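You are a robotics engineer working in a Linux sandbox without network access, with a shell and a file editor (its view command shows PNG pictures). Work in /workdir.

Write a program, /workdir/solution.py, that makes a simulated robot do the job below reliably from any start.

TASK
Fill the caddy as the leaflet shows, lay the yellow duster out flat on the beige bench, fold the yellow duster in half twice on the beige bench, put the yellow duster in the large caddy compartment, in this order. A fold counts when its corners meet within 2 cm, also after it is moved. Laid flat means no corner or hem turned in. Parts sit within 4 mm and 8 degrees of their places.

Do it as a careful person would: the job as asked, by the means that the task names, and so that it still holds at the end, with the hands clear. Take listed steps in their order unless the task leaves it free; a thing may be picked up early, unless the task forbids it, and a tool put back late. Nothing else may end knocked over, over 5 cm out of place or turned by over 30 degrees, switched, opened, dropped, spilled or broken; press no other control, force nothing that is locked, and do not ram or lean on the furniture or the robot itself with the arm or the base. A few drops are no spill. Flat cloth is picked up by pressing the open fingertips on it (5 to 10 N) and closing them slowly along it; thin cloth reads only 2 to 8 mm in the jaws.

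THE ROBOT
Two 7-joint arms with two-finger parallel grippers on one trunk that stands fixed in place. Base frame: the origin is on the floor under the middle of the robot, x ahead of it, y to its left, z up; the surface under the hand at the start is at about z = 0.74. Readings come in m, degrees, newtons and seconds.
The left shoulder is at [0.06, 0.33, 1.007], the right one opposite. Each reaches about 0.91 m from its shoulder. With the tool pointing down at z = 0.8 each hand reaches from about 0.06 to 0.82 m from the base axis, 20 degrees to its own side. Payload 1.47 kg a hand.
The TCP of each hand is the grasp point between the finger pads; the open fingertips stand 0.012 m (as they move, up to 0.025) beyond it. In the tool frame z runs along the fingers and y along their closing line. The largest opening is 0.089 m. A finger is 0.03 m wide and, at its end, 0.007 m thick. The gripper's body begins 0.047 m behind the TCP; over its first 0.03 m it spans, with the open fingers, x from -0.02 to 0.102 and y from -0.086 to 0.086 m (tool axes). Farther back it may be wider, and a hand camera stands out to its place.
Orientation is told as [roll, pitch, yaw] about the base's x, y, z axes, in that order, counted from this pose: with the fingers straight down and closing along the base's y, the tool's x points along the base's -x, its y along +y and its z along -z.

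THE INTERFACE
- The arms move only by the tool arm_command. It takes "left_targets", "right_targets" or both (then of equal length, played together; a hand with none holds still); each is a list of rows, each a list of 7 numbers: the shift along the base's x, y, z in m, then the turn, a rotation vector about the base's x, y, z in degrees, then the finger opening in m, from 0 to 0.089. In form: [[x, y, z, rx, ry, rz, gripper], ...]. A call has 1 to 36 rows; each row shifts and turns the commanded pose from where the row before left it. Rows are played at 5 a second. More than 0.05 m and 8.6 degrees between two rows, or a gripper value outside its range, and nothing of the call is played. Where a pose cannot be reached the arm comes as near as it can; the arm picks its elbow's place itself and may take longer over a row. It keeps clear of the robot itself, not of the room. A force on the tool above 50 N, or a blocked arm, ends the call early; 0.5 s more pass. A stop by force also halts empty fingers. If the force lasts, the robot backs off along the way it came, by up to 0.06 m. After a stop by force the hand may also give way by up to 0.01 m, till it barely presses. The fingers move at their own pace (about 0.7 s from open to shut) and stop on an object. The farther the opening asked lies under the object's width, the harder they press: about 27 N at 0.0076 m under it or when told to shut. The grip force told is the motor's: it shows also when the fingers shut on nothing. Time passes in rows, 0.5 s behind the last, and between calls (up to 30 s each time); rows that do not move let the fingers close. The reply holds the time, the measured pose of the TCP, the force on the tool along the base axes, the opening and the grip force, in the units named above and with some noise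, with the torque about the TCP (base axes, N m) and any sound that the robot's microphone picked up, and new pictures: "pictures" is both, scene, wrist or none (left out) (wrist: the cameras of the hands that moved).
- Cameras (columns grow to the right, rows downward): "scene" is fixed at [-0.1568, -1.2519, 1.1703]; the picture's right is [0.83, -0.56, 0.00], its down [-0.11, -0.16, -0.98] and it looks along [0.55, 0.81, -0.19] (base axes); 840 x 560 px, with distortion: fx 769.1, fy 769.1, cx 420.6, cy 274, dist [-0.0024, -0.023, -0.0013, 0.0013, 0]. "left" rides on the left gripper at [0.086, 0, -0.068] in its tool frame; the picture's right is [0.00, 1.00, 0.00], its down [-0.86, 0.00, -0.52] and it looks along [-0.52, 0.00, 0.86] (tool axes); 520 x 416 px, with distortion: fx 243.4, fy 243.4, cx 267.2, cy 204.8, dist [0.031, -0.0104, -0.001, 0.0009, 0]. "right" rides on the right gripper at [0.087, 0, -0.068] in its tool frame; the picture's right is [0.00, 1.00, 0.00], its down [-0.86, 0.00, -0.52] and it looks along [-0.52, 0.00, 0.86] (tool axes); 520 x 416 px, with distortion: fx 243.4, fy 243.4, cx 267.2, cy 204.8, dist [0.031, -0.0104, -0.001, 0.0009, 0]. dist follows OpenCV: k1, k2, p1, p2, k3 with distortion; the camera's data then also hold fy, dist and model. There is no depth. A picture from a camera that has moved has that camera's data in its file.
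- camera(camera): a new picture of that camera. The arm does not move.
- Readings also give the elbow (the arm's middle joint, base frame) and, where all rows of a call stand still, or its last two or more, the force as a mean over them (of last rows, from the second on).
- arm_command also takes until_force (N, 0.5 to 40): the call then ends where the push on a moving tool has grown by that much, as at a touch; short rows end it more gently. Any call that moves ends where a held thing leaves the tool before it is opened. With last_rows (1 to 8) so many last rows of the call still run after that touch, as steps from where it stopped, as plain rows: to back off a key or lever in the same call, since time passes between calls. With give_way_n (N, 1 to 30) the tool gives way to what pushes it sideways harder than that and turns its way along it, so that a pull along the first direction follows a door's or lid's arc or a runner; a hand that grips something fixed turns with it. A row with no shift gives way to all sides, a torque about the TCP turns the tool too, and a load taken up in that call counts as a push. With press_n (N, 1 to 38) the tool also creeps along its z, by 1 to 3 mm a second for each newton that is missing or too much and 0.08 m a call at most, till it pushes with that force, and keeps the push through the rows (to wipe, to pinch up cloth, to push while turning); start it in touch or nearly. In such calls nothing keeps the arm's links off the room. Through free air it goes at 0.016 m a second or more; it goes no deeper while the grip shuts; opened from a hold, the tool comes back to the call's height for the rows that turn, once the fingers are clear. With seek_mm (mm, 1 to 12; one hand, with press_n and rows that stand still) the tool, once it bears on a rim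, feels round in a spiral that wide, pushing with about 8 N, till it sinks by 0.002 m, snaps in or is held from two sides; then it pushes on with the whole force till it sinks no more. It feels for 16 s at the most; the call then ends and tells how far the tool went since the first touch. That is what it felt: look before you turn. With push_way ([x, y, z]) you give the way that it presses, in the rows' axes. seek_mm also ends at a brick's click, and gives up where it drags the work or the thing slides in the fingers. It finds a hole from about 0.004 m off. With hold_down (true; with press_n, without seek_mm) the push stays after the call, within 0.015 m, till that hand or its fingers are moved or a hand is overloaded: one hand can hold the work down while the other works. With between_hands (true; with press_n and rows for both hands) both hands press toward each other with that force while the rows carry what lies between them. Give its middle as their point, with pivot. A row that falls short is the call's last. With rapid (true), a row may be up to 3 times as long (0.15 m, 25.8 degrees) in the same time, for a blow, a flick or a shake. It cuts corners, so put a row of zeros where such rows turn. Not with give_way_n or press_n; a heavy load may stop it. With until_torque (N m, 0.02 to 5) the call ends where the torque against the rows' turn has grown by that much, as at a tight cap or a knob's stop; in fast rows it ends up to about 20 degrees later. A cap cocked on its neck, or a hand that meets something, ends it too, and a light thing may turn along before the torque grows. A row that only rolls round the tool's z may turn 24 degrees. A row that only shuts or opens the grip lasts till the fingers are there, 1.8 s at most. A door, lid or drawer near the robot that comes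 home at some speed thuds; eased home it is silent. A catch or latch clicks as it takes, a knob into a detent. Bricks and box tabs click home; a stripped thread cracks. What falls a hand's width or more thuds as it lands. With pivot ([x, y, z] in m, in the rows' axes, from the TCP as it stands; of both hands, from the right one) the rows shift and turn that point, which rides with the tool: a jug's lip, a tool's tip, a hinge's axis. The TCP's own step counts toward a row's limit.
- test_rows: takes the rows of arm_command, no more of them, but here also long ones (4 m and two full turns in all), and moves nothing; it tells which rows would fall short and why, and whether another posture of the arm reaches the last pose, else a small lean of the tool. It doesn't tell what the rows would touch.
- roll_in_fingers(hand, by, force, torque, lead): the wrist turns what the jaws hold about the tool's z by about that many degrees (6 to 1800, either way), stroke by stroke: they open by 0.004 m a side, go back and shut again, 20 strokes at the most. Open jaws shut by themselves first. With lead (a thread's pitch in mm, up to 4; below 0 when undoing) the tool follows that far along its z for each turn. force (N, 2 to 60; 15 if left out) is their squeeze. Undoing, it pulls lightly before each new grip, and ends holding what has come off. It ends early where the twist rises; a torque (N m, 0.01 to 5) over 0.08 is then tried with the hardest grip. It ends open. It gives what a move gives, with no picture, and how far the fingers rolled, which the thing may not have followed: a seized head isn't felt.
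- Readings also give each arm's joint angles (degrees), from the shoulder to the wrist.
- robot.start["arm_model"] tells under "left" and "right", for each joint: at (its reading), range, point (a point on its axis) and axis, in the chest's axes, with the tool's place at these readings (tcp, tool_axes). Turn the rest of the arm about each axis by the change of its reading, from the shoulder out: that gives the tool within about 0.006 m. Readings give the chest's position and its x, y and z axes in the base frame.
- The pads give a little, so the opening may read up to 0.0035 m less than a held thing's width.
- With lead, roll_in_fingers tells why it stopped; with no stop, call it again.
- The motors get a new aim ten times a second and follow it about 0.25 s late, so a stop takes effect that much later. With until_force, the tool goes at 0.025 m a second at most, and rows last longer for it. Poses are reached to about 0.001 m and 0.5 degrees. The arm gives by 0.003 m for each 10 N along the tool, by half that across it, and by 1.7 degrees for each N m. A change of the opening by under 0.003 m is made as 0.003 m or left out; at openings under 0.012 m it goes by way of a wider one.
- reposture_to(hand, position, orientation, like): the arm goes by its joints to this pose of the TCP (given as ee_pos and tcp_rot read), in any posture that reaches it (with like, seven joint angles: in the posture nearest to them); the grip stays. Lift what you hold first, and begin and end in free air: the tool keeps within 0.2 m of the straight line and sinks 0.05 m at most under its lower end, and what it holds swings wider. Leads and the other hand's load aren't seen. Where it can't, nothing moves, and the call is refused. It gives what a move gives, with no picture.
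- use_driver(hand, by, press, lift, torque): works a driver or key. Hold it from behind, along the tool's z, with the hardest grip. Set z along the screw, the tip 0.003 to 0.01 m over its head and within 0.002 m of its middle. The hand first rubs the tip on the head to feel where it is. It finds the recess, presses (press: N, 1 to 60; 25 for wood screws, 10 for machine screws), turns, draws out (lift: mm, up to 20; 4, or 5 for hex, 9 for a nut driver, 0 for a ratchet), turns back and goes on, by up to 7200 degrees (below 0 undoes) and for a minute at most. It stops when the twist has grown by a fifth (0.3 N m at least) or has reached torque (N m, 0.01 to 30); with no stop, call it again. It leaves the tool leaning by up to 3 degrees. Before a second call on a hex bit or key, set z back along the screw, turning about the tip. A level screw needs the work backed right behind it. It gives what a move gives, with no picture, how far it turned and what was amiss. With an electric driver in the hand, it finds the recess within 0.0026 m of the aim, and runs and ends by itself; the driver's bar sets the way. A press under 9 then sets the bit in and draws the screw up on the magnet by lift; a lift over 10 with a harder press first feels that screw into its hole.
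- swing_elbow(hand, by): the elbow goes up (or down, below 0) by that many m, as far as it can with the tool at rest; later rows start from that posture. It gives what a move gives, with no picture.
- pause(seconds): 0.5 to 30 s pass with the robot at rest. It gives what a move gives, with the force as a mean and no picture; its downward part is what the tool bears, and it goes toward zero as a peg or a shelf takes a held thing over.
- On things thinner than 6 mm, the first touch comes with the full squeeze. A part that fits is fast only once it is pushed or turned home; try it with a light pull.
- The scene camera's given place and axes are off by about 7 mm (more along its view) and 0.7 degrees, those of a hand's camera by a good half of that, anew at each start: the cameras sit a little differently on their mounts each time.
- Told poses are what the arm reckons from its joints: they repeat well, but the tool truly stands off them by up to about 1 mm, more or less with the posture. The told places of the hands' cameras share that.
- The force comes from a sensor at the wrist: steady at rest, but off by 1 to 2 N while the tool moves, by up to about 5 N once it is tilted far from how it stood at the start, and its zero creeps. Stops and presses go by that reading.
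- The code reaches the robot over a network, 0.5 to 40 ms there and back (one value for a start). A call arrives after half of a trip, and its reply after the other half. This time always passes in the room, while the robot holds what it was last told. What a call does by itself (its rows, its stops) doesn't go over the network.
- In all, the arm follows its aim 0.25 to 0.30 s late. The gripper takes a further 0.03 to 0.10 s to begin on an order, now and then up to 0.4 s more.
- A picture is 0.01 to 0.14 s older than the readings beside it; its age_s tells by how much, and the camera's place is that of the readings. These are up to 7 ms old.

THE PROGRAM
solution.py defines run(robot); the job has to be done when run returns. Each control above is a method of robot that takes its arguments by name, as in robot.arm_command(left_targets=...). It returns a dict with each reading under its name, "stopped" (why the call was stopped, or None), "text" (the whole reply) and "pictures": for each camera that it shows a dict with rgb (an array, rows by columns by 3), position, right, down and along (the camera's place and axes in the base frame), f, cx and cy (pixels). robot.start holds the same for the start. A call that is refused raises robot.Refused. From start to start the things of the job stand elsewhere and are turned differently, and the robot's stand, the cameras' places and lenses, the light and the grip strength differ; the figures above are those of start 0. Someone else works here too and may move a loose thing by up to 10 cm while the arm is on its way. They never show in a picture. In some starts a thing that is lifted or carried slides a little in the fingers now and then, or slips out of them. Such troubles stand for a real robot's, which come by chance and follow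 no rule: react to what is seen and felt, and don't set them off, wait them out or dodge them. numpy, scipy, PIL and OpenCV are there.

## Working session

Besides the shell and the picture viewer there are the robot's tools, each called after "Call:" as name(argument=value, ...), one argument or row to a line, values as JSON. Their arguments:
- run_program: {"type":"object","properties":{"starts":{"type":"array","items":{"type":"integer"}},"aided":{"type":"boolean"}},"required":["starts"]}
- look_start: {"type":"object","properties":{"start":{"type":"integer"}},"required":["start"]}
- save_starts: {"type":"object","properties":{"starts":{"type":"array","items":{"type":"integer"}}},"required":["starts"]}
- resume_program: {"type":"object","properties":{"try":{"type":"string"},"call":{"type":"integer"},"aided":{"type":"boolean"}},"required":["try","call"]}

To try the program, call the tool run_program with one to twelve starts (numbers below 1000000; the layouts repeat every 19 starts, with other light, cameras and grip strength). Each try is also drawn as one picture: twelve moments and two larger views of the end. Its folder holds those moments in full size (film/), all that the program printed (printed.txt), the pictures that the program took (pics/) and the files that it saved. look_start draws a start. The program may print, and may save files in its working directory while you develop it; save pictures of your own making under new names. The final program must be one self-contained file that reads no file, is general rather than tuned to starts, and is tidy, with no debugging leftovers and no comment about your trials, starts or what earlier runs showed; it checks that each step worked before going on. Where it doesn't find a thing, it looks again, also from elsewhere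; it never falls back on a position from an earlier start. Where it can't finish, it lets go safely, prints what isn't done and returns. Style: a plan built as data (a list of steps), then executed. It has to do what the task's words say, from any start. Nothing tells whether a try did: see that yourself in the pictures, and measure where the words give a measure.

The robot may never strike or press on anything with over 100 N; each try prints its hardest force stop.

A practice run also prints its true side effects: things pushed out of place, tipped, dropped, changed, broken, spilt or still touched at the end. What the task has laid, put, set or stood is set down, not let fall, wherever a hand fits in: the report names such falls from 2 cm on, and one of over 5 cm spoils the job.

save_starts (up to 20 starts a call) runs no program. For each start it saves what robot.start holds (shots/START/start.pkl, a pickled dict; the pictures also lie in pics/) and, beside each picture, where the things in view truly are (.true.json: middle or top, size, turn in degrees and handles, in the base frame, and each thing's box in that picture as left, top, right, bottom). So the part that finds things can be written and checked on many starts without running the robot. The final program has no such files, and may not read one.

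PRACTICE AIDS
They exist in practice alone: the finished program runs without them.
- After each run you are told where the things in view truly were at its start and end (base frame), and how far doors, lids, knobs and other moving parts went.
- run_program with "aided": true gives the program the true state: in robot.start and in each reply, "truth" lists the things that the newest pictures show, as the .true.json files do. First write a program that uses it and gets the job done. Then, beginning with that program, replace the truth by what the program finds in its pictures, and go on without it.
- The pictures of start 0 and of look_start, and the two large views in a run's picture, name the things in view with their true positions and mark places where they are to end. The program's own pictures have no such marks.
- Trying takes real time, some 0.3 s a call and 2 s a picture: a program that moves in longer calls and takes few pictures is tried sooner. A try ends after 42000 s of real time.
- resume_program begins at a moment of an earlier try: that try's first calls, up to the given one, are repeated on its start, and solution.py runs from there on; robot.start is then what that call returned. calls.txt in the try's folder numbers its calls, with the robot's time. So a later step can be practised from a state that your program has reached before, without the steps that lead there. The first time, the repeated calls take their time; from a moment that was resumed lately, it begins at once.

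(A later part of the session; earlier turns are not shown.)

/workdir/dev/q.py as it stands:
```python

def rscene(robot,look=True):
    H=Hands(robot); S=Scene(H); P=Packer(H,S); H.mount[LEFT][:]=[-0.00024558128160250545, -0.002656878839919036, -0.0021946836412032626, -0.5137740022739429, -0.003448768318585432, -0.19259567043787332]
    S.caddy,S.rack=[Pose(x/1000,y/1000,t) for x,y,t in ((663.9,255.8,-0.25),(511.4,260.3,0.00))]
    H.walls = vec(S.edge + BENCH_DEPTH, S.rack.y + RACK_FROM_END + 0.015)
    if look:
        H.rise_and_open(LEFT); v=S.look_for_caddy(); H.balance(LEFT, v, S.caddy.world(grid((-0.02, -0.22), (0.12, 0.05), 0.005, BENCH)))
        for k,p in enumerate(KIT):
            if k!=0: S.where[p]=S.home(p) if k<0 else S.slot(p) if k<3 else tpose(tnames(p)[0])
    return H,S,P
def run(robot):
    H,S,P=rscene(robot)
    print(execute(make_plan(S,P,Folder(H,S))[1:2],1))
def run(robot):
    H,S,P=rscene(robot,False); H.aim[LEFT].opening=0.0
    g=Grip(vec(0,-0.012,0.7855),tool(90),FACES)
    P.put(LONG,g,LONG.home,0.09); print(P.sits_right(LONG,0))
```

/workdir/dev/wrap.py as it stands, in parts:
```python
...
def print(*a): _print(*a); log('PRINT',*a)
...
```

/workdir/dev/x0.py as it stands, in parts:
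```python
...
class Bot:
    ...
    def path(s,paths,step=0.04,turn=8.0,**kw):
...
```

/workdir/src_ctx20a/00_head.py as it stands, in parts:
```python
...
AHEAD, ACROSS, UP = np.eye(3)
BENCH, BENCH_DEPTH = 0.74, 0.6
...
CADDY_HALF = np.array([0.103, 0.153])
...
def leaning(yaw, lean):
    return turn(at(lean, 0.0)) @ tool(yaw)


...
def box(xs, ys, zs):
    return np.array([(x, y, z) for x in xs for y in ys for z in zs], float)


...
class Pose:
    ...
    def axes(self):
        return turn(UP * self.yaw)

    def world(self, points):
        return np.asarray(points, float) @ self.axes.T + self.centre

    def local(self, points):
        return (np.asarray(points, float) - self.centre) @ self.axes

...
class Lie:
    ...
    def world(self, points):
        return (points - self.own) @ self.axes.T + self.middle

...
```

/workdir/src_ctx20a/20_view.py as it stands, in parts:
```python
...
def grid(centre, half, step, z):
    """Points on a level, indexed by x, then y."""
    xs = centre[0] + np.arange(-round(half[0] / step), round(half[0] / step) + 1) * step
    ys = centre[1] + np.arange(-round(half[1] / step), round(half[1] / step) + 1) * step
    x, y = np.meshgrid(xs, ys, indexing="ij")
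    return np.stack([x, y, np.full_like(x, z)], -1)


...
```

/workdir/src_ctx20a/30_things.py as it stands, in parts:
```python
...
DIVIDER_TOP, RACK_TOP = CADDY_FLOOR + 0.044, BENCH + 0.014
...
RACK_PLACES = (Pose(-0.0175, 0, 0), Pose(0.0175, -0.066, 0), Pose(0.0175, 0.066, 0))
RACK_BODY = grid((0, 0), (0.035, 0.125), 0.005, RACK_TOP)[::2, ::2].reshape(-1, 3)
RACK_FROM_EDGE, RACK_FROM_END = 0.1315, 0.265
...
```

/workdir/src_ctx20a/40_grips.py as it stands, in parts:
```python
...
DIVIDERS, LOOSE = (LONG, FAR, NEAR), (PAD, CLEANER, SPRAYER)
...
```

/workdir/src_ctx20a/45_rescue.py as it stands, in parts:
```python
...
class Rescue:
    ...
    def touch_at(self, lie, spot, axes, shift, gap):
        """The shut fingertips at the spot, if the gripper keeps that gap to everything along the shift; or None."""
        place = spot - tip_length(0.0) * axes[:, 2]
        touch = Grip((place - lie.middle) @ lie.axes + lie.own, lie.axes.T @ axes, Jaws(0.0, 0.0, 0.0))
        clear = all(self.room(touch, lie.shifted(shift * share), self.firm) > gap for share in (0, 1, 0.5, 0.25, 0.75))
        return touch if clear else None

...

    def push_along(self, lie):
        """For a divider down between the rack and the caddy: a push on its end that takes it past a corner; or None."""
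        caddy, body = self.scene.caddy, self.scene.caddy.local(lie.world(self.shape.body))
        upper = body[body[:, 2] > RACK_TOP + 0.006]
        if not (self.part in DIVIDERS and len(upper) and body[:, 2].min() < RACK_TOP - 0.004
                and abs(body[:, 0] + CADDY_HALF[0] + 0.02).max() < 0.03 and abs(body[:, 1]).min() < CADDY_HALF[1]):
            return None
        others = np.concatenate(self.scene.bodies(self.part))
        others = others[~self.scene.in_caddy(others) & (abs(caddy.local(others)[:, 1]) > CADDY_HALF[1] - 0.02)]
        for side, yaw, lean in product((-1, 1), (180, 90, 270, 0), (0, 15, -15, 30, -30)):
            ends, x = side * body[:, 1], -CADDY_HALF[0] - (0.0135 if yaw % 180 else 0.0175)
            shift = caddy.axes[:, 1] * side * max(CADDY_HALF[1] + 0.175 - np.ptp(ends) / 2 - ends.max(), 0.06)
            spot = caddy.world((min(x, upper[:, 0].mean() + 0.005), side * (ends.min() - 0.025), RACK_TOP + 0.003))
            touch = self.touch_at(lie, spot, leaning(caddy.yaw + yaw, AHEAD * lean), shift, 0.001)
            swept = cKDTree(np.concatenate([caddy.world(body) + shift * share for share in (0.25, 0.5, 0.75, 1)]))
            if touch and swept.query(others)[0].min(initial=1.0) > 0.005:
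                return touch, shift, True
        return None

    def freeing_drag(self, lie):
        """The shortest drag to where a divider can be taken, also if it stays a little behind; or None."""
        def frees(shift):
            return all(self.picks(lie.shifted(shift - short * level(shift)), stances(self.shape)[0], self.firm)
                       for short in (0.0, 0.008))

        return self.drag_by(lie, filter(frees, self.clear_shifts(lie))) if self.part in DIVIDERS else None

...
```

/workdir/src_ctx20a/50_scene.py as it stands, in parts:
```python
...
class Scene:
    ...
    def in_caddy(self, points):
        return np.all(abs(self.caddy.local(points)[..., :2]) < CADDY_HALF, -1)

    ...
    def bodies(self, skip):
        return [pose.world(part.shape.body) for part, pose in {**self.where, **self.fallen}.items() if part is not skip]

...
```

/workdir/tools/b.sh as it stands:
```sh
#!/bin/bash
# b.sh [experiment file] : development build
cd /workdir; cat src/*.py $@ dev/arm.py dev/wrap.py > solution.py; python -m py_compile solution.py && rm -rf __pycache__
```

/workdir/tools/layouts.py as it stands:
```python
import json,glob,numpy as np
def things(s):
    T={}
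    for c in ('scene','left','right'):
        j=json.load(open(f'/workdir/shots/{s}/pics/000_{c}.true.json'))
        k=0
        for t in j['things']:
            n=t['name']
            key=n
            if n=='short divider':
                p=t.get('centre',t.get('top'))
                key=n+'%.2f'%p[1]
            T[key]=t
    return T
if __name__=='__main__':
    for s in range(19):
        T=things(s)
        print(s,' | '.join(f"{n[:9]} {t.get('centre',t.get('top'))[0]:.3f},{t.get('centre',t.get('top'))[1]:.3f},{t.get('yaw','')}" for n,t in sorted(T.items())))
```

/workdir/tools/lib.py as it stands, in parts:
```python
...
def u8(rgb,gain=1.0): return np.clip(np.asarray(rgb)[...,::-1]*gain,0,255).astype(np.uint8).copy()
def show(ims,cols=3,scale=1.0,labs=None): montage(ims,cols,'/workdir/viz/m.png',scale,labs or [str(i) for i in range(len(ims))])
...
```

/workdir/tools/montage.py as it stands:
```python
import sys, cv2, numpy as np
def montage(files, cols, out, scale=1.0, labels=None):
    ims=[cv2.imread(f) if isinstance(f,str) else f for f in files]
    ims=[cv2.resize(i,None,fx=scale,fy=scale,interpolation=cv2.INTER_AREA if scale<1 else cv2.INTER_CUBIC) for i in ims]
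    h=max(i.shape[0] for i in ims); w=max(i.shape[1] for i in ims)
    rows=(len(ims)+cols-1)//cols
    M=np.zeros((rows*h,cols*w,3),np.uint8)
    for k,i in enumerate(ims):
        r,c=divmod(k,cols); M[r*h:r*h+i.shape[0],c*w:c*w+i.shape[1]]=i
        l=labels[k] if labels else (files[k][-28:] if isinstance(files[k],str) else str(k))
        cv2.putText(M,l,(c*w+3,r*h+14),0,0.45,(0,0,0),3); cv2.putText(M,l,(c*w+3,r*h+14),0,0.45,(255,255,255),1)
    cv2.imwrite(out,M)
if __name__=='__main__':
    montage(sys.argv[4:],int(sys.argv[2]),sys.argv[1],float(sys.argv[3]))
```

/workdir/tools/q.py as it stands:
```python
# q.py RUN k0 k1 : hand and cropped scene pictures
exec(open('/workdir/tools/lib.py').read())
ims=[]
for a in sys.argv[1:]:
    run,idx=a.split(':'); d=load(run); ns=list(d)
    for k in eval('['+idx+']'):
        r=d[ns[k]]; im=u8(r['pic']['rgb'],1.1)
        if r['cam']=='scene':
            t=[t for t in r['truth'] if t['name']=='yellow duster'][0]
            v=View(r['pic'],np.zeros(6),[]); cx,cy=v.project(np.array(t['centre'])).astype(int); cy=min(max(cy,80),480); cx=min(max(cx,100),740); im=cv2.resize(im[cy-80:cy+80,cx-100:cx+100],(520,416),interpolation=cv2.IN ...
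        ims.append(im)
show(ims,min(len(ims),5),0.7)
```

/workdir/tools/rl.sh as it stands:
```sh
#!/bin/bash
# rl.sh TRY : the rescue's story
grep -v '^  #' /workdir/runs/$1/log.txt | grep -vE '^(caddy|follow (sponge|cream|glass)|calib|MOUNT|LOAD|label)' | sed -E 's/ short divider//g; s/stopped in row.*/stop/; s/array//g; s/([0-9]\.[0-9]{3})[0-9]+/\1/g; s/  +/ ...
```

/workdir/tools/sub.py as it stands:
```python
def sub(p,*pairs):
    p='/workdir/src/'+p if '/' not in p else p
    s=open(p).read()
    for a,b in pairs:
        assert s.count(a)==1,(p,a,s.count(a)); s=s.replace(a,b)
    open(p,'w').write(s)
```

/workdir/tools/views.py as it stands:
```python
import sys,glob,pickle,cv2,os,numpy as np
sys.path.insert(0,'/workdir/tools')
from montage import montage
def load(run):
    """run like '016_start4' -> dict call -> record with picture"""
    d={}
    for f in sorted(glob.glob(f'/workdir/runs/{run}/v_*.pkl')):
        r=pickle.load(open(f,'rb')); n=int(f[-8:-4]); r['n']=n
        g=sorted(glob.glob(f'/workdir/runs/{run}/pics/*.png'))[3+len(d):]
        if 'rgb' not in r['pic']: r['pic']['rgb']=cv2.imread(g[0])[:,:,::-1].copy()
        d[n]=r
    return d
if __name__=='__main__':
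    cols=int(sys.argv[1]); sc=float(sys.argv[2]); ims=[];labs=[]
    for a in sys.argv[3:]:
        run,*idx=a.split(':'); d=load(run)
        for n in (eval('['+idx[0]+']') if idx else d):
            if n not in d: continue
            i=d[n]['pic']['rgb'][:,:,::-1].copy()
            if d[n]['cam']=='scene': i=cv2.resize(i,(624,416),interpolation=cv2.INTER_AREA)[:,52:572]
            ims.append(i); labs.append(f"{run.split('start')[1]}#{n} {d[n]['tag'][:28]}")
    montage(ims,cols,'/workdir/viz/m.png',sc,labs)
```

View /workdir/viz/m.png

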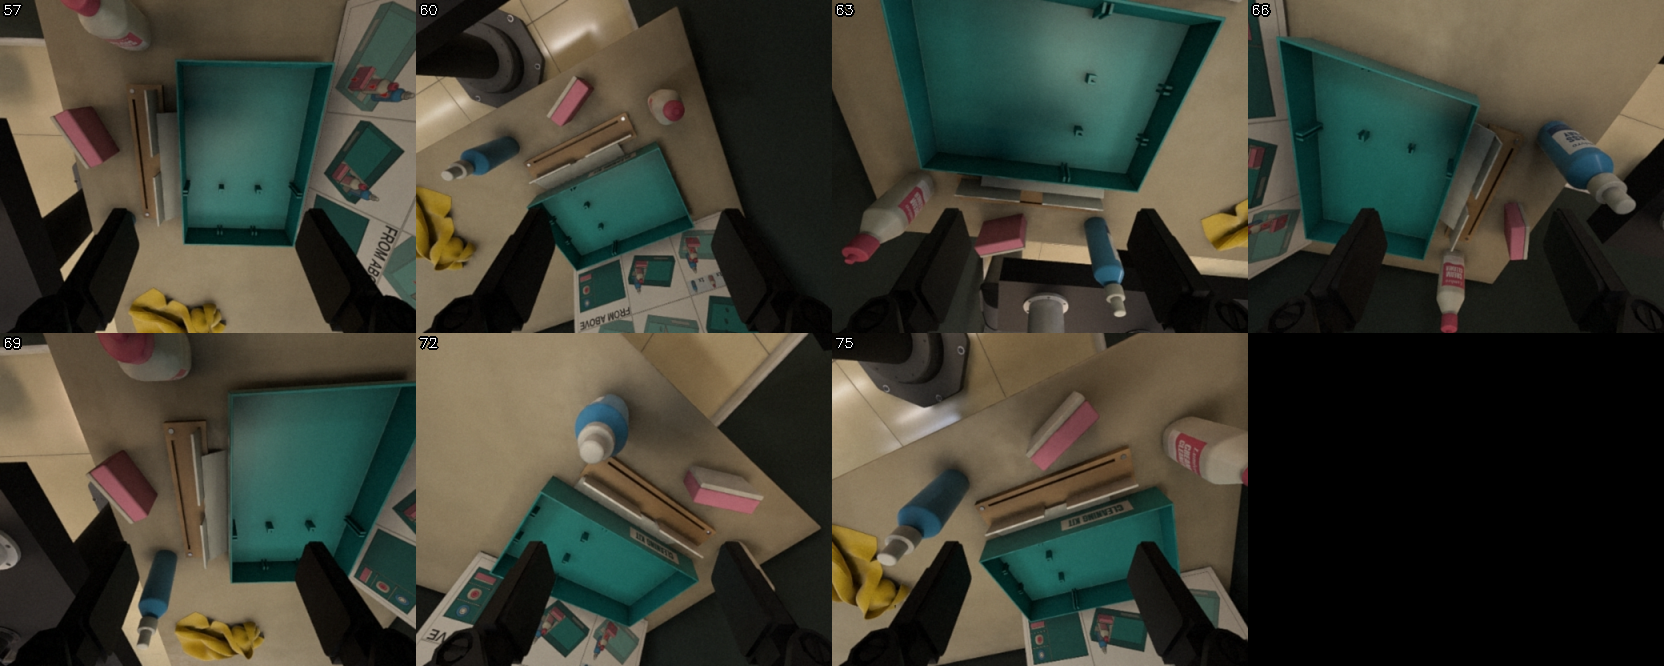

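```bash
cd /workdir && grep -n -A6 "^def grid" src/*.py; cat tools/res.py; cat dev/k.py dev/d.py | head -120; grep -n "DROP" -B3 -A6 runs/120_start604/log.txt | cut -c1-160 | head -30;  grep -n "DROP" -A4 runs/120_start602/log.txt | cut -c1-160 | head
```

```text
src/20_view.py:77:def grid(centre, half, step, z):
src/20_view.py-78-    """Points on a level, indexed by x, then y."""
src/20_view.py-79-    xs = centre[0] + np.arange(-round(half[0] / step), round(half[0] / step) + 1) * step
src/20_view.py-80-    ys = centre[1] + np.arange(-round(half[1] / step), round(half[1] / step) + 1) * step
src/20_view.py-81-    x, y = np.meshgrid(xs, ys, indexing="ij")
src/20_view.py-82-    return np.stack([x, y, np.full_like(x, z)], -1)
src/20_view.py-83-
"""res.py RUN FIRST LAST : dev file that resumes the caddy's filling at part FIRST (forgotten) up to LAST"""
import sys,re
run,a,b=sys.argv[1],int(sys.argv[2]),int(sys.argv[3])
l=[l for l in open(f'/workdir/runs/{run}/log.txt') if l.startswith('MOUNT')][0]
m,c,r=re.match(r'MOUNT (\[.*\]) (\(.*\)) (\(.*\))',l).groups()
open('/workdir/dev/q.py','w').write(f'''
def rscene(robot,look=True):
    H=Hands(robot); S=Scene(H); P=Packer(H,S); H.mount[LEFT][:]={m}
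    S.caddy,S.rack=[Pose(x/1000,y/1000,t) for x,y,t in ({c},{r})]
    H.walls = vec(S.edge + BENCH_DEPTH, S.rack.y + RACK_FROM_END + 0.015)
    if look:
        H.rise_and_open(LEFT); v=S.look_for_caddy(); H.balance(LEFT, v, S.caddy.world(grid((-0.02, -0.22), (0.12, 0.05), 0.005, BENCH)))
        for k,p in enumerate(KIT):
            if k!={a}: S.where[p]=S.home(p) if k<{a} else S.slot(p) if k<3 else tpose(tnames(p)[0])
    return H,S,P
def run(robot):
    H,S,P=rscene(robot)
    print(execute(make_plan(S,P,Folder(H,S))[{a+1}:{b+2}],1))
''')
PARTS_TRIED,CHANCE,F_MAX=DIVIDERS,(1.0,0),0.75
def drop(H,S,P,part,f):
    views=S.read_label(part) if part.shape.round else []
    ch=P.choose(part)
    if ch is None: log('NOGRIP',part.name); return
    grip,goal,lift=ch; pose=S.where[part]
    P.take(part,grip,lift if f>0.25 else max(0.035,lift*f/0.25),views)
    v=UP*0.003
    if f>0.25:
        s=min((f-0.25)/0.4,1); mid=Pose(*(pose.centre+(goal.centre-pose.centre)*s)[:2],goal.yaw if s>0.5 else pose.yaw)
        H.travel(LEFT,*grip.on(mid,lift)); v=level(goal.centre-pose.centre)*(0.004+0.02*(f*37%1))*(s<1)
    if f>0.65:
        H.go(LEFT,Aim(*grip.on(goal,lift+(0.035+0.03*(part in DIVIDERS)-lift)*(f-0.65)/0.35))); v=-UP*0.003
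    p=H.aim[LEFT].place
    H.go(LEFT,Aim(p+v),*[Aim(p+v*k,None,grip.jaws.width+0.008) for k in (2,3,4)])
    H.wait([LEFT],3); H.rise(LEFT); H.look(LEFT); S.forget(part)
    log('DROP',part.name,round(f,2),[(np.round(S.caddy.local(TRUTH[n]['centre'])*1000-(0,0,740)).astype(int).tolist(),TRUTH[n]['yaw'],TRUTH[n]['tilt']) for n in tnames(part) if n in TRUTH])
def run(robot):
    H=Hands(robot); S=Scene(H); P=Packer(H,S)
    rng=np.random.default_rng(int(abs(H.place(LEFT)).sum()*1e4)+int(robot.start['pictures']['left']['f']*100))
    H.park(RIGHT); S.survey()
    for part in PARTS_TRIED:
        try:
            if rng.random()<CHANCE[part in LOOSE] and part in S.where: drop(H,S,P,part,rng.uniform(0.18,F_MAX))
        except Lost: S.forget(part)
        try: P.fit(part); log('FITTED',part.name,round(robot.clock))
        except Exception as e:
            log('FAILED',part.name,repr(e),'' if isinstance(e,Trouble) else _tb.format_exc()); H.let_go(LEFT)
            if part in DIVIDERS: break
    H.park(LEFT)
49-  #39 48s/46 wait<drop l:[0.5637 0.3669 0.8756] [ 0.1  0. -89.9] F[-0.1 -0.2 -0.2] T[ 0.02 -0.03 0. ] w0.0108 j[-7, 13, 3, 117, -1, 50, 86]
50-  #40 50s/47 rise<drop l:[0.5634 0.3675 0.95 ] [ 0.1  0. -89.9] F[-0.2 -0.1 -0.5] T[ 0.  -0.02 0. ] w0.0108 j[-6, 8, 2, 111, 0, 62, 86]
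51-  #41 camera left drop
52:DROP long divider 0.35 [([-121, -19, 13], -90.0, 56)]
53-  #42 52s/49 rise_and_open<hunt<fit l:[0.5637 0.3673 0.95 ] [ 0.1  0. -89.9] F[ 0.  0. -0.3] T[0. 0. 0.] w0.0887 j[-6, 8, 2, 111, 0, 62, 86]
54-  #43 56s/52 travel<look_from<look_around l:[0.5997 0.2573 1.0183] [-0.1 10.2 64.8] F[-0.1 -0.2 -0.3] T[ 0.02 -0.01 0. ] w0.0887 j[3, 16, 0, 88, 10, 80, -114
55-  #44 57s/53 wait<look_from<look_around l:[0.5997 0.2572 1.0183] [-0.1 10.2 64.9] F[-0.1 0. -0.3] T[ 0.  -0.01 0.01] w0.0887 j[3, 16, 0, 88, 10, 80, -114]
56-  #45 camera left look_from<look_around<hunt
57-  #46 59s/55 travel<look_from<look_around l:[0.4473 0.3154 1.0682] [-0.2 10. 48.7] F[ 0.1 -0.2 -0.2] T[ 0.02 0.03 -0.01] w0.0887 j[0, -12, -2, 112, 7, 87, -1
58-  #47 61s/56 wait<look_from<look_around l:[0.4467 0.3163 1.0681] [-0.2 10. 48.7] F[ 0.  0. -0.3] T[-0.01 0.  0.01] w0.0887 j[0, -12, -2, 112, 7, 87, -134]
52:DROP long divider 0.31 [([-122, -10, 13], -90.0, 56)]
53-  #42 52s/51 rise_and_open<hunt<fit l:[0.473 0.4395 0.9505] [ 0.1  0.1 -89.9] F[-0.2 -0.4 0.2] T[ 0.05 -0.03 0. ] w0.0889 j[-18, -7, 3, 128, 0, 59, 75]
54-  #43 56s/54 travel<look_from<look_around l:[0.5456 0.3085 1.0177] [ 0.1 10.1 68.9] F[-0.2 -0.1 -0.2] T[ 0.  -0.02 0.01] w0.0889 j[-8, 5, 6, 103, 9, 77, -115
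55-  #44 57s/55 wait<look_from<look_around l:[0.5455 0.3085 1.018 ] [ 0. 10.1 69. ] F[-0.1 0. -0.1] T[-0.01 -0.01 0. ] w0.0889 j[-8, 5, 6, 103, 9, 77, -115]
56-  #45 camera left look_from<look_around<hunt
```

```bash
cd /workdir && python - <<'E'
import json,glob
for f in sorted(glob.glob('shots/*/pics/*scene*.true.json'))[:3]:
    d=json.load(open(f)); d=d if isinstance(d,list) else d.get('things',d)
    for t in d:
        if 'rack' in t['name'] or 'stand' in t['name']: print(t)
E
python - <<'E'
import sys; sys.path.insert(0,'tools')
from sub import sub
sub('30_things.py',("RACK_BODY = grid((0, 0), (0.035, 0.125), 0.005, RACK_TOP)[::2, ::2].reshape(-1, 3)",
"RACK_BODY = box(np.linspace(-0.03, 0.03, 7), np.linspace(-0.125, 0.125, 26), [RACK_TOP])"))
s=open('src/45_rescue.py').read()
a=s.index('    def push_along'); b=s.index('    def freeing_drag')
s=s[:a]+'''    def push_along(self, lie):
        """For a divider down between the rack and the caddy: a push on its end that takes it past a corner; or None."""
        caddy, body = self.scene.caddy, self.scene.caddy.local(lie.world(self.shape.body))
        if not (self.part in DIVIDERS and body[:, 2].min() < RACK_TOP - 0.004
                and abs(body[:, 0] + CADDY_HALF[0] + 0.02).max() < 0.034 and abs(body[:, 1]).min() < CADDY_HALF[1]):
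            return None
        upper = body[body[:, 2] > np.median(body[:, 2]), 0].mean()
        others = np.concatenate(self.scene.bodies(self.part))
        others = others[~self.scene.in_caddy(others) & (abs(caddy.local(others)[:, 1]) > CADDY_HALF[1] - 0.02)]
        for side, z, yaw, lean in product((-1, 1), (BENCH + 0.002, RACK_TOP + 0.003), (180, 0, 90, 270),
                                          (0, 15, -15, 30, -30)):
            ends, x = side * body[:, 1], min(-CADDY_HALF[0] - 0.0135, upper) if yaw % 180 else -CADDY_HALF[0] - 0.0175
            shift = caddy.axes[:, 1] * side * max(CADDY_HALF[1] + 0.175 - np.ptp(ends) / 2 - ends.max(), 0.06)
            spot = caddy.world((x, side * (ends.min() - 0.025), z))
            touch = self.touch_at(lie, spot, leaning(caddy.yaw + yaw, AHEAD * lean), shift, 0.001)
            swept = cKDTree(np.concatenate([caddy.world(body) + shift * share for share in (0.25, 0.5, 0.75, 1)]))
            if touch and swept.query(others)[0].min(initial=1.0) > 0.005:
                return touch, shift, True
        return None

'''+s[b:]
open('src/45_rescue.py','w').write(s)
E
python tools/res.py 120_start604 0 2 && tools/b.sh dev/q.py
```

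```text
(no output)
```

Call:
resume_program(
  try="120_start604",
  call=41,
  aided=true,
)

```text
start 604: the program ran to its end; ended at 623 s after 352 calls; force stops 0; side effects: none; picture: runs/121_start604/film.png
truly, at the start (base frame, m): caddy middle [0.62, 0.41, 0.765], turned -90.0 degrees; long divider middle [0.444, 0.41, 0.765], turned -90.0 degrees; short divider middle [0.479, 0.476, 0.765], turned -90.0 degrees; short divider middle [0.479, 0.344, 0.765], turned -90.0 degrees; glass spray bottle middle [0.393, 0.277, 0.816], turned 11.0 degrees; cream cleaner bottle middle [0.452, 0.6, 0.811], turned 1.0 degrees; pink sponge middle [0.375, 0.454, 0.77], turned 114.0 degrees; yellow duster middle [0.498, -0.036, 0.755], its own corners [[0.552, 0.03, 0.745], [0.612, -0.047, 0.741], [0.406, -0.166, 0.741], [0.433, 0.079, 0.741]], 38% lying open; beige bench top [0.63, -0.28, 0.74], turned -90.0 degrees; large caddy compartment top [0.62, 0.464, 0.743], turned -90.0 degrees
truly, at the end (base frame, m): caddy middle [0.621, 0.411, 0.765], turned -90.0 degrees; long divider middle [0.621, 0.365, 0.766], turned 0.0 degrees; short divider middle [0.587, 0.311, 0.766], turned -90.0 degrees; short divider middle [0.655, 0.31, 0.766], turned 90.0 degrees; glass spray bottle middle [0.393, 0.277, 0.816], turned 11.0 degrees; cream cleaner bottle middle [0.452, 0.6, 0.811], turned 1.0 degrees; pink sponge middle [0.375, 0.454, 0.77], turned 114.0 degrees; yellow duster middle [0.498, -0.036, 0.755], its own corners [[0.552, 0.03, 0.745], [0.612, -0.047, 0.741], [0.406, -0.166, 0.741], [0.433, 0.079, 0.741]], 38% lying open; beige bench top [0.63, -0.28, 0.74], turned -90.0 degrees; large caddy compartment top [0.621, 0.465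, 0.743], turned -90.0 degrees; leaflet middle [0.841, 0.431, 0.873], turned -90.0 degrees
Looking again: the near short divider is not where it was.
[]
```

```bash
cd /workdir && tools/rl.sh 121_start604 | head -60; python tools/res.py 120_start602 0 2 && tools/b.sh dev/q.py
```

```text
STEP put the long divider in its place
follow long divider 6 0.26 (441.1,410.9,0.36) (56.8,-19.2,-0.36)
LOCATE 219 0.97 [0.493 0.390 0.745] 84
LOCATE 325 0.96 [0.493 0.39 0.745] 82
STUDY long divider at [0.494 0.39 0.746] err [-4.2 -2. -7.4] tilt 82/56
DRAG long divider [ 0.000 -0.107 -0. ] (-179.567, ([ 0., -0., 0.]))
REACH -0.000 None
LOCATE 183 0.99 [0.497 0.298 0.750] 119
STUDY long divider at [0.498 0.298 0.751] err [-0.3 -0.8 -2.2] tilt 119/57
DRAG long divider [ 0.000 -0.06 -0. ] (-179.547, ([ 0., -0., 0.]))
REACH -0.000 None
LOCATE 234 0.97 [0.496 0.253 0.751] 64
STUDY long divider at [0.496 0.254 0.752] err [-2.6 -2.2 -0.3] tilt 64/57
DRAG long divider [ 0.000 -0.06 -0. ] (-179.489, ([ 0., -0., 0.]))
REACH -0.000 None
LOCATE 287 0.96 [0.498 0.209 0.749] 66
STUDY long divider at [0.498 0.21 0.749] err [-0.6 -1.3 -2.7] tilt 66/59
DRAG long divider [ 0.000 -0.06 -0. ] (-179.325, ([0., 0., 0.]))
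REACH -0.000 None
LOCATE 362 0.99 [0.495 0.187 0.742] 91
STUDY long divider at [0.496 0.188 0.742] err [-1.1 -1.1 1.2] tilt 91/90
RESCUE long divider J(0.044) [0.026 0.007 0.765 ] (91.415, ([-14.995, -0.370, 0. ])) None 0.0
REACH -0.002 stop
INHAND long divider gripped [-0.4 0.7 -1.3] yaw 179 tilt 90 w 0.043 27.6 BIG
INHAND long divider lifted [-0.7 0.5 -1.2] yaw 52 tilt 90 w 0.043 27.9 BIG
CUT -73.4 -2.5 -41.9 31.5
INHAND long divider handed [-0.1 -0.9 1.8] yaw 0 tilt 44 w 0.002 25.0 BIG
DOWN long divider (0.0,0.0,0.00) 0.002 [0.02, 0.11, 0.0]
INHAND long divider down [0.9 1.6 0.5] yaw -1 tilt 0 w 0.002 24.2 
follow long divider 3 1.0 (620.4,365.3,90.80) (-1.3,-0.6,-0.80)
SITS long divider (0.1,-0.2,0.12) true (0.0,0.0,0.00)
STEP put the far in its place
PLAN far (477.7,344.0,0.00) (654.9,310.6,-179.32) 0.09 [0. 0. 0.785] (-90.000, ([ 0., -0., 0.]))
follow far 1 1.0 (478.3,345.0,0.44) (0.7,-1.0,-0.44)
follow far 1 1.0 (479.1,345.0,0.42) (-0.1,-1.0,-0.42)
INHAND far gripped [-0.7 0.7 0.5] yaw 0 tilt 0 w 0.002 25.0 
INHAND far lifted [-0.8 0.9 1. ] yaw -1 tilt 0 w 0.002 24.7 
DOWN far (0.0,0.0,0.00) 0.001 [0.01, -0.07, 0.01]
INHAND far down [ 1.6 -0.6 0.6] yaw 0 tilt 0 w 0.002 25.0 
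follow far 3 0.99 (655.1,310.6,-179.15) (-0.9,1.6,-0.85)
SITS far (0.3,-0.2,-179.93) true (1.0,0.0,-180.00)
STEP put the near in its place
PLAN near (477.7,476.0,0.00) (586.8,309.9,0.78) 0.09 [0. 0. 0.785] (89.999, ([ 0., -0., 0.]))
follow near 1 0.0 (477.7,476.0,0.00) (-0.7,0.0,0.00)
PRINT Looking again: the near is not where it was.
follow near 6 0.92 (472.2,470.0,0.35) (4.8,5.9,-0.35)
PLAN near (472.2,470.0,0.35) (587.0,309.6,0.75) 0.09 [0. 0. 0.785] (89.999, ([ 0., -0., 0.]))
follow near 1 0.91 (472.6,470.0,0.41) (4.4,5.9,-0.41)
follow near 1 0.91 (472.7,470.1,0.37) (4.3,5.9,-0.37)
INHAND near gripped [-5.5 -1.1 1.3] yaw 0 tilt 2 w 0.002 24.9 BIG
INHAND near lifted [-6.2 -0.5 0.6] yaw 0 tilt 1 w 0.002 25.8 BIG
DOWN near (0.0,0.0,0.00) 0.023 [0.04, -0.04, -0.01]
DOWN near (0.8,0.0,0.00) 0.023 [0.05, -0.03, -0.01]
DOWN near (-0.8,0.0,0.00) 0.022 [0.01, -0.02, -0.01]
DOWN near (1.6,0.0,0.00) 0.023 [0.03, -0.06, 0.0]
DOWN near (-1.6,0.0,0.00) 0.023 [0.04, -0.05, 0.0]
DOWN near (2.5,0.0,0.00) 0.022 [0.04, -0.02, 0.0]
DOWN near (-2.5,0.0,0.00) 0.022 [0.05, -0.04, -0.01]
INHAND near blocked [-6.3 -0.3 0.7] yaw -1 tilt 1 w 0.002 24.7 BIG
ASIDE near [0.415 0.165 0.762 ] (155.083, ([ 0., -0., 0.]))
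```

Call:
resume_program(
  try="120_start602",
  call=41,
  aided=true,
)

```text
start 602: the program ran to its end; ended at 601 s after 351 calls; force stops 0; side effects: none; picture: runs/122_start602/film.png
truly, at the start (base frame, m): caddy middle [0.57, 0.46, 0.765], turned -90.0 degrees; long divider middle [0.394, 0.46, 0.765], turned -90.0 degrees; short divider middle [0.429, 0.526, 0.765], turned -90.0 degrees; short divider middle [0.429, 0.394, 0.765], turned -90.0 degrees; glass spray bottle middle [0.332, 0.344, 0.816], turned 164.0 degrees; cream cleaner bottle middle [0.338, 0.617, 0.811], turned -140.0 degrees; pink sponge middle [0.333, 0.425, 0.77], turned 161.0 degrees; yellow duster middle [0.463, 0.045, 0.755], its own corners [[0.538, 0.106, 0.746], [0.581, 0.005, 0.741], [0.338, 0.015, 0.741], [0.434, 0.155, 0.741]], 39% lying open; beige bench top [0.58, -0.23, 0.74], turned -90.0 degrees; large caddy compartment top [0.57, 0.514, 0.743], turned -90.0 degrees
truly, at the end (base frame, m): caddy middle [0.574, 0.46, 0.765], turned -89.0 degrees; long divider middle [0.574, 0.414, 0.766], turned 0.0 degrees; short divider middle [0.541, 0.359, 0.766], turned -90.0 degrees; short divider middle [0.609, 0.36, 0.766], turned -89.0 degrees; glass spray bottle middle [0.332, 0.344, 0.816], turned 164.0 degrees; pink sponge middle [0.333, 0.425, 0.77], turned 161.0 degrees; yellow duster middle [0.463, 0.045, 0.755], its own corners [[0.538, 0.106, 0.746], [0.581, 0.005, 0.741], [0.338, 0.015, 0.741], [0.434, 0.155, 0.741]], 39% lying open; beige bench top [0.58, -0.23, 0.74], turned -90.0 degrees; large caddy compartment top [0.573, 0.514, 0.743], turned -89.0 degrees; leaflet middle [0.79, 0.447, 0.873], turned -90.0 degrees
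Looking again: the far short divider is not where it was.
Looking again: the near short divider is not where it was.
Looking again: the near short divider is not where it was.
[]
```

```bash
cd /workdir && grep -n "follow near short divider 1 0.0" -B6 runs/121_start604/log.txt | cut -c1-170 | head; tools/rl.sh 122_start602 | head -70 | cut -c1-150
```

```text
276-STEP put the near short divider in its place
277-PLAN near short divider (477.7,476.0,0.00) (586.8,309.9,0.78) 0.09 [0.     0.     0.7855] (89.99999999999999, array([ 0., -0.,  0.]))
278-  #219 440s/355 travel<come_down_to<take l:[0.4778 0.4761 0.9501] [-0.2 -0.1 90.1] F[-0.1 -0.1 0.1] T[ 0.01 -0.03 0. ] w0.0887 j[-18, -4, -2, 124, 0, 59, -109]
279-  #220 441s/356 come_down_to<take<fit l:[0.4777 0.4757 0.9056] [ 0.1 0. 90.1] F[-0.1 -0.2 0.1] T[ 0.03 -0.02 0.01] w0.0887 j[-18, -1, -2, 128, 0, 52, -109]
280-  #221 442s/357 take<fit<execute l:[0.4774 0.4755 0.9053] [ 0.1 0. 90.1] F[-0.1 -0.3 0.2] T[ 0.04 -0.03 0. ] w0.0887 j[-18, -1, -2, 129, 0, 52, -109]
281-  #222 camera left take<fit<execute
282:follow near short divider 1 0.0 (477.7,476.0,0.00) (-0.7,0.0,0.00)
STEP put the long divider in its place
follow long divider 6 0.28 (391.7,461.9,0.02) (56.3,-12.0,-0.02)
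LOCATE 211 0.97 [0.444 0.446 0.746] 82
LOCATE 311 0.96 [0.444 0.446 0.746 ] 83
STUDY long divider at [0.445 0.446 0.746] err [-3.3 -3.6 -7. ] tilt 83/56
DRAG long divider [ 0.000 -0.115 -0. ] (-179.937, ([-0., 0., 0.]))
REACH 0.0 None
LOCATE 190 0.98 [0.445 0.346 0.753] 113
STUDY long divider at [0.445 0.347 0.753] err [-3.7 -2.2 1.4] tilt 113/57
DRAG long divider [ 0.000 -0.06 -0. ] (-179.837, ([-0., 0., 0.]))
REACH 0.029 stop
LOCATE 193 0.96 [0.447 0.347 0.749] 113
STUDY long divider at [0.448 0.347 0.749] err [-1.2 -1.9 -2.8] tilt 113/57
DRAG long divider [ 0.000 -0.06 -0. ] (-179.888, ([-0., 0., 0.]))
REACH -0.000 None
LOCATE 242 0.97 [0.448 0.302 0.750] 66
STUDY long divider at [0.448 0.303 0.75 ] err [-0.9 -3.4 -1.7] tilt 66/58
DRAG long divider [ 0.000 -0.06 -0. ] (-179.851, ([-0., -0., 0.]))
REACH 0.000 None
LOCATE 295 0.97 [0.448 0.259 0.750] 112
STUDY long divider at [0.448 0.259 0.75 ] err [-0.8 -1.7 -1.6] tilt 112/59
DRAG long divider [ 0.000 -0.06 -0. ] (-179.779, ([-0., 0., 0.]))
REACH 0.000 None
LOCATE 359 1.0 [0.447 0.239 0.748] 90
STUDY long divider at [0.447 0.239 0.748] err [ 0.1 0.3 -0.8] tilt 90/86
RESCUE long divider J(0.044) [-0.026 -0.007 0.765 ] (90.829, ([-14.993, -0.217, 0. ])) None 0.0
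REACH -0.006 None
INHAND long divider gripped [ 1.5 -0.4 -8.6] yaw 0 tilt 87 w 0.044 27.7 BIG
INHAND long divider lifted [ 1.8 -0.2 -8.7] yaw -180 tilt 87 w 0.044 28.1 BIG
CUT -15.4 -1.5 -12.8 2.6
INHAND long divider handed [1.5 0.1 1. ] yaw 1 tilt 45 w 0.002 24.9 BIG
DOWN long divider (0.0,0.0,0.00) 0.001 [0.04, -0.01, 0.0]
INHAND long divider down [ 2. -0. 0.9] yaw 0 tilt 0 w 0.002 24.9 
follow long divider 3 1.0 (574.1,413.9,90.48) (0.1,0.1,-0.48)
SITS long divider (-0.0,-0.7,-0.12) true (0.0,0.8,-1.00)
STEP put the far in its place
PLAN far (428.6,394.2,0.00) (607.9,359.3,0.60) 0.09 [0. 0. 0.785] (-90.000, ([ 0., -0., 0.]))
follow far 1 0.3 (431.2,394.2,0.84) (0.8,-0.2,-0.84)
PRINT Looking again: the far is not where it was.
follow far 6 1.0 (435.7,393.8,0.12) (-3.7,0.2,-0.12)
PLAN far (435.7,393.8,0.12) (607.9,359.2,0.59) 0.09 [0. 0. 0.785] (-90.000, ([ 0., -0., 0.]))
follow far 1 0.79 (435.8,394.4,0.00) (-3.8,-0.4,-0.00)
follow far 1 0.77 (436.1,394.1,-0.12) (-4.1,-0.1,0.12)
INHAND far gripped [-0.2 0.3 -0.5] yaw 0 tilt 1 w 0.002 25.0 
INHAND far lifted [ 0. 0.1 -0.4] yaw 0 tilt 1 w 0.002 24.2 
DOWN far (0.0,0.0,0.00) 0.000 [0.03, 0.02, 0.0]
INHAND far down [ 0.2 0.7 -0.4] yaw 0 tilt 0 w 0.002 24.9 
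follow far 3 0.99 (607.9,359.8,0.61) (0.1,0.2,0.39)
SITS far (0.0,0.0,0.00) true (-0.8,0.4,0.00)
STEP put the near in its place
PLAN near (428.6,526.2,0.00) (539.9,359.0,0.61) 0.09 [0. 0. 0.785] (-90.000, ([ 0., -0., 0.]))
follow near 1 0.3 (431.4,526.2,0.23) (0.6,0.8,-0.23)
PRINT Looking again: the near is not where it was.
follow near 6 0.98 (435.6,526.5,-0.00) (-3.6,0.5,0.00)
PLAN near (435.6,526.5,-0.00) (539.8,358.9,0.59) 0.09 [0. 0. 0.785] (-90.000, ([ 0., -0., 0.]))
follow near 1 0.7 (434.8,528.9,2.41) (-2.9,-1.8,-2.41)
follow near 1 0.53 (434.6,526.4,2.31) (-2.6,0.7,-2.31)
PRINT Looking again: the near is not where it was.
follow near 6 0.99 (435.6,527.1,0.02) (-3.6,-0.1,-0.02)
PLAN near (435.6,527.1,0.02) (539.8,359.0,0.59) 0.09 [0. 0. 0.785] (-90.000, ([ 0., -0., 0.]))
follow near 1 0.85 (435.7,527.3,0.22) (-3.7,-0.3,-0.22)
follow near 1 0.65 (436.3,527.1,-0.04) (-4.3,-0.1,0.04)
INHAND near gripped [ 0.4 -0. -1.5] yaw 0 tilt 1 w 0.002 24.8 
INHAND near lifted [ 0.7 -0. -1.7] yaw 0 tilt 0 w 0.002 24.7 
DOWN near (0.0,0.0,0.00) -0.000 [0.01, -0.04, 0.0]
INHAND near down [ 0.5 0.4 -1.6] yaw 0 tilt 0 w 0.002 25.1 
follow near 3 0.98 (540.8,359.0,0.41) (0.2,-0.0,-0.41)
SITS near (0.2,0.2,-0.28) true (-0.8,0.6,-1.00)
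PRINT []
```

```bash
cd /workdir && python - <<'E'
import sys; sys.path.insert(0,'tools')
from lib import *
R=load('121_start604')
print([ (n,r['tag'][:20]) for n,r in R.items() if 215<n<250])
ims=[u8(R[n]['pic']['rgb'],1.4) for n in R if 221<n<245]
show(ims,4,0.9)
E
```

```text
[(218, 'look_from<look_at<cl'), (222, 'take<fit<execute'), (227, 'look_from<look_aroun'), (230, 'look_from<look_aroun'), (233, 'look_from<look_aroun'), (236, 'look_from<look_aroun'), (239, 'look_from<look_aroun'), (242, 'look_from<look_aroun'), (246, 'take<fit<execute'), (248, 'take<fit<execute')]
```

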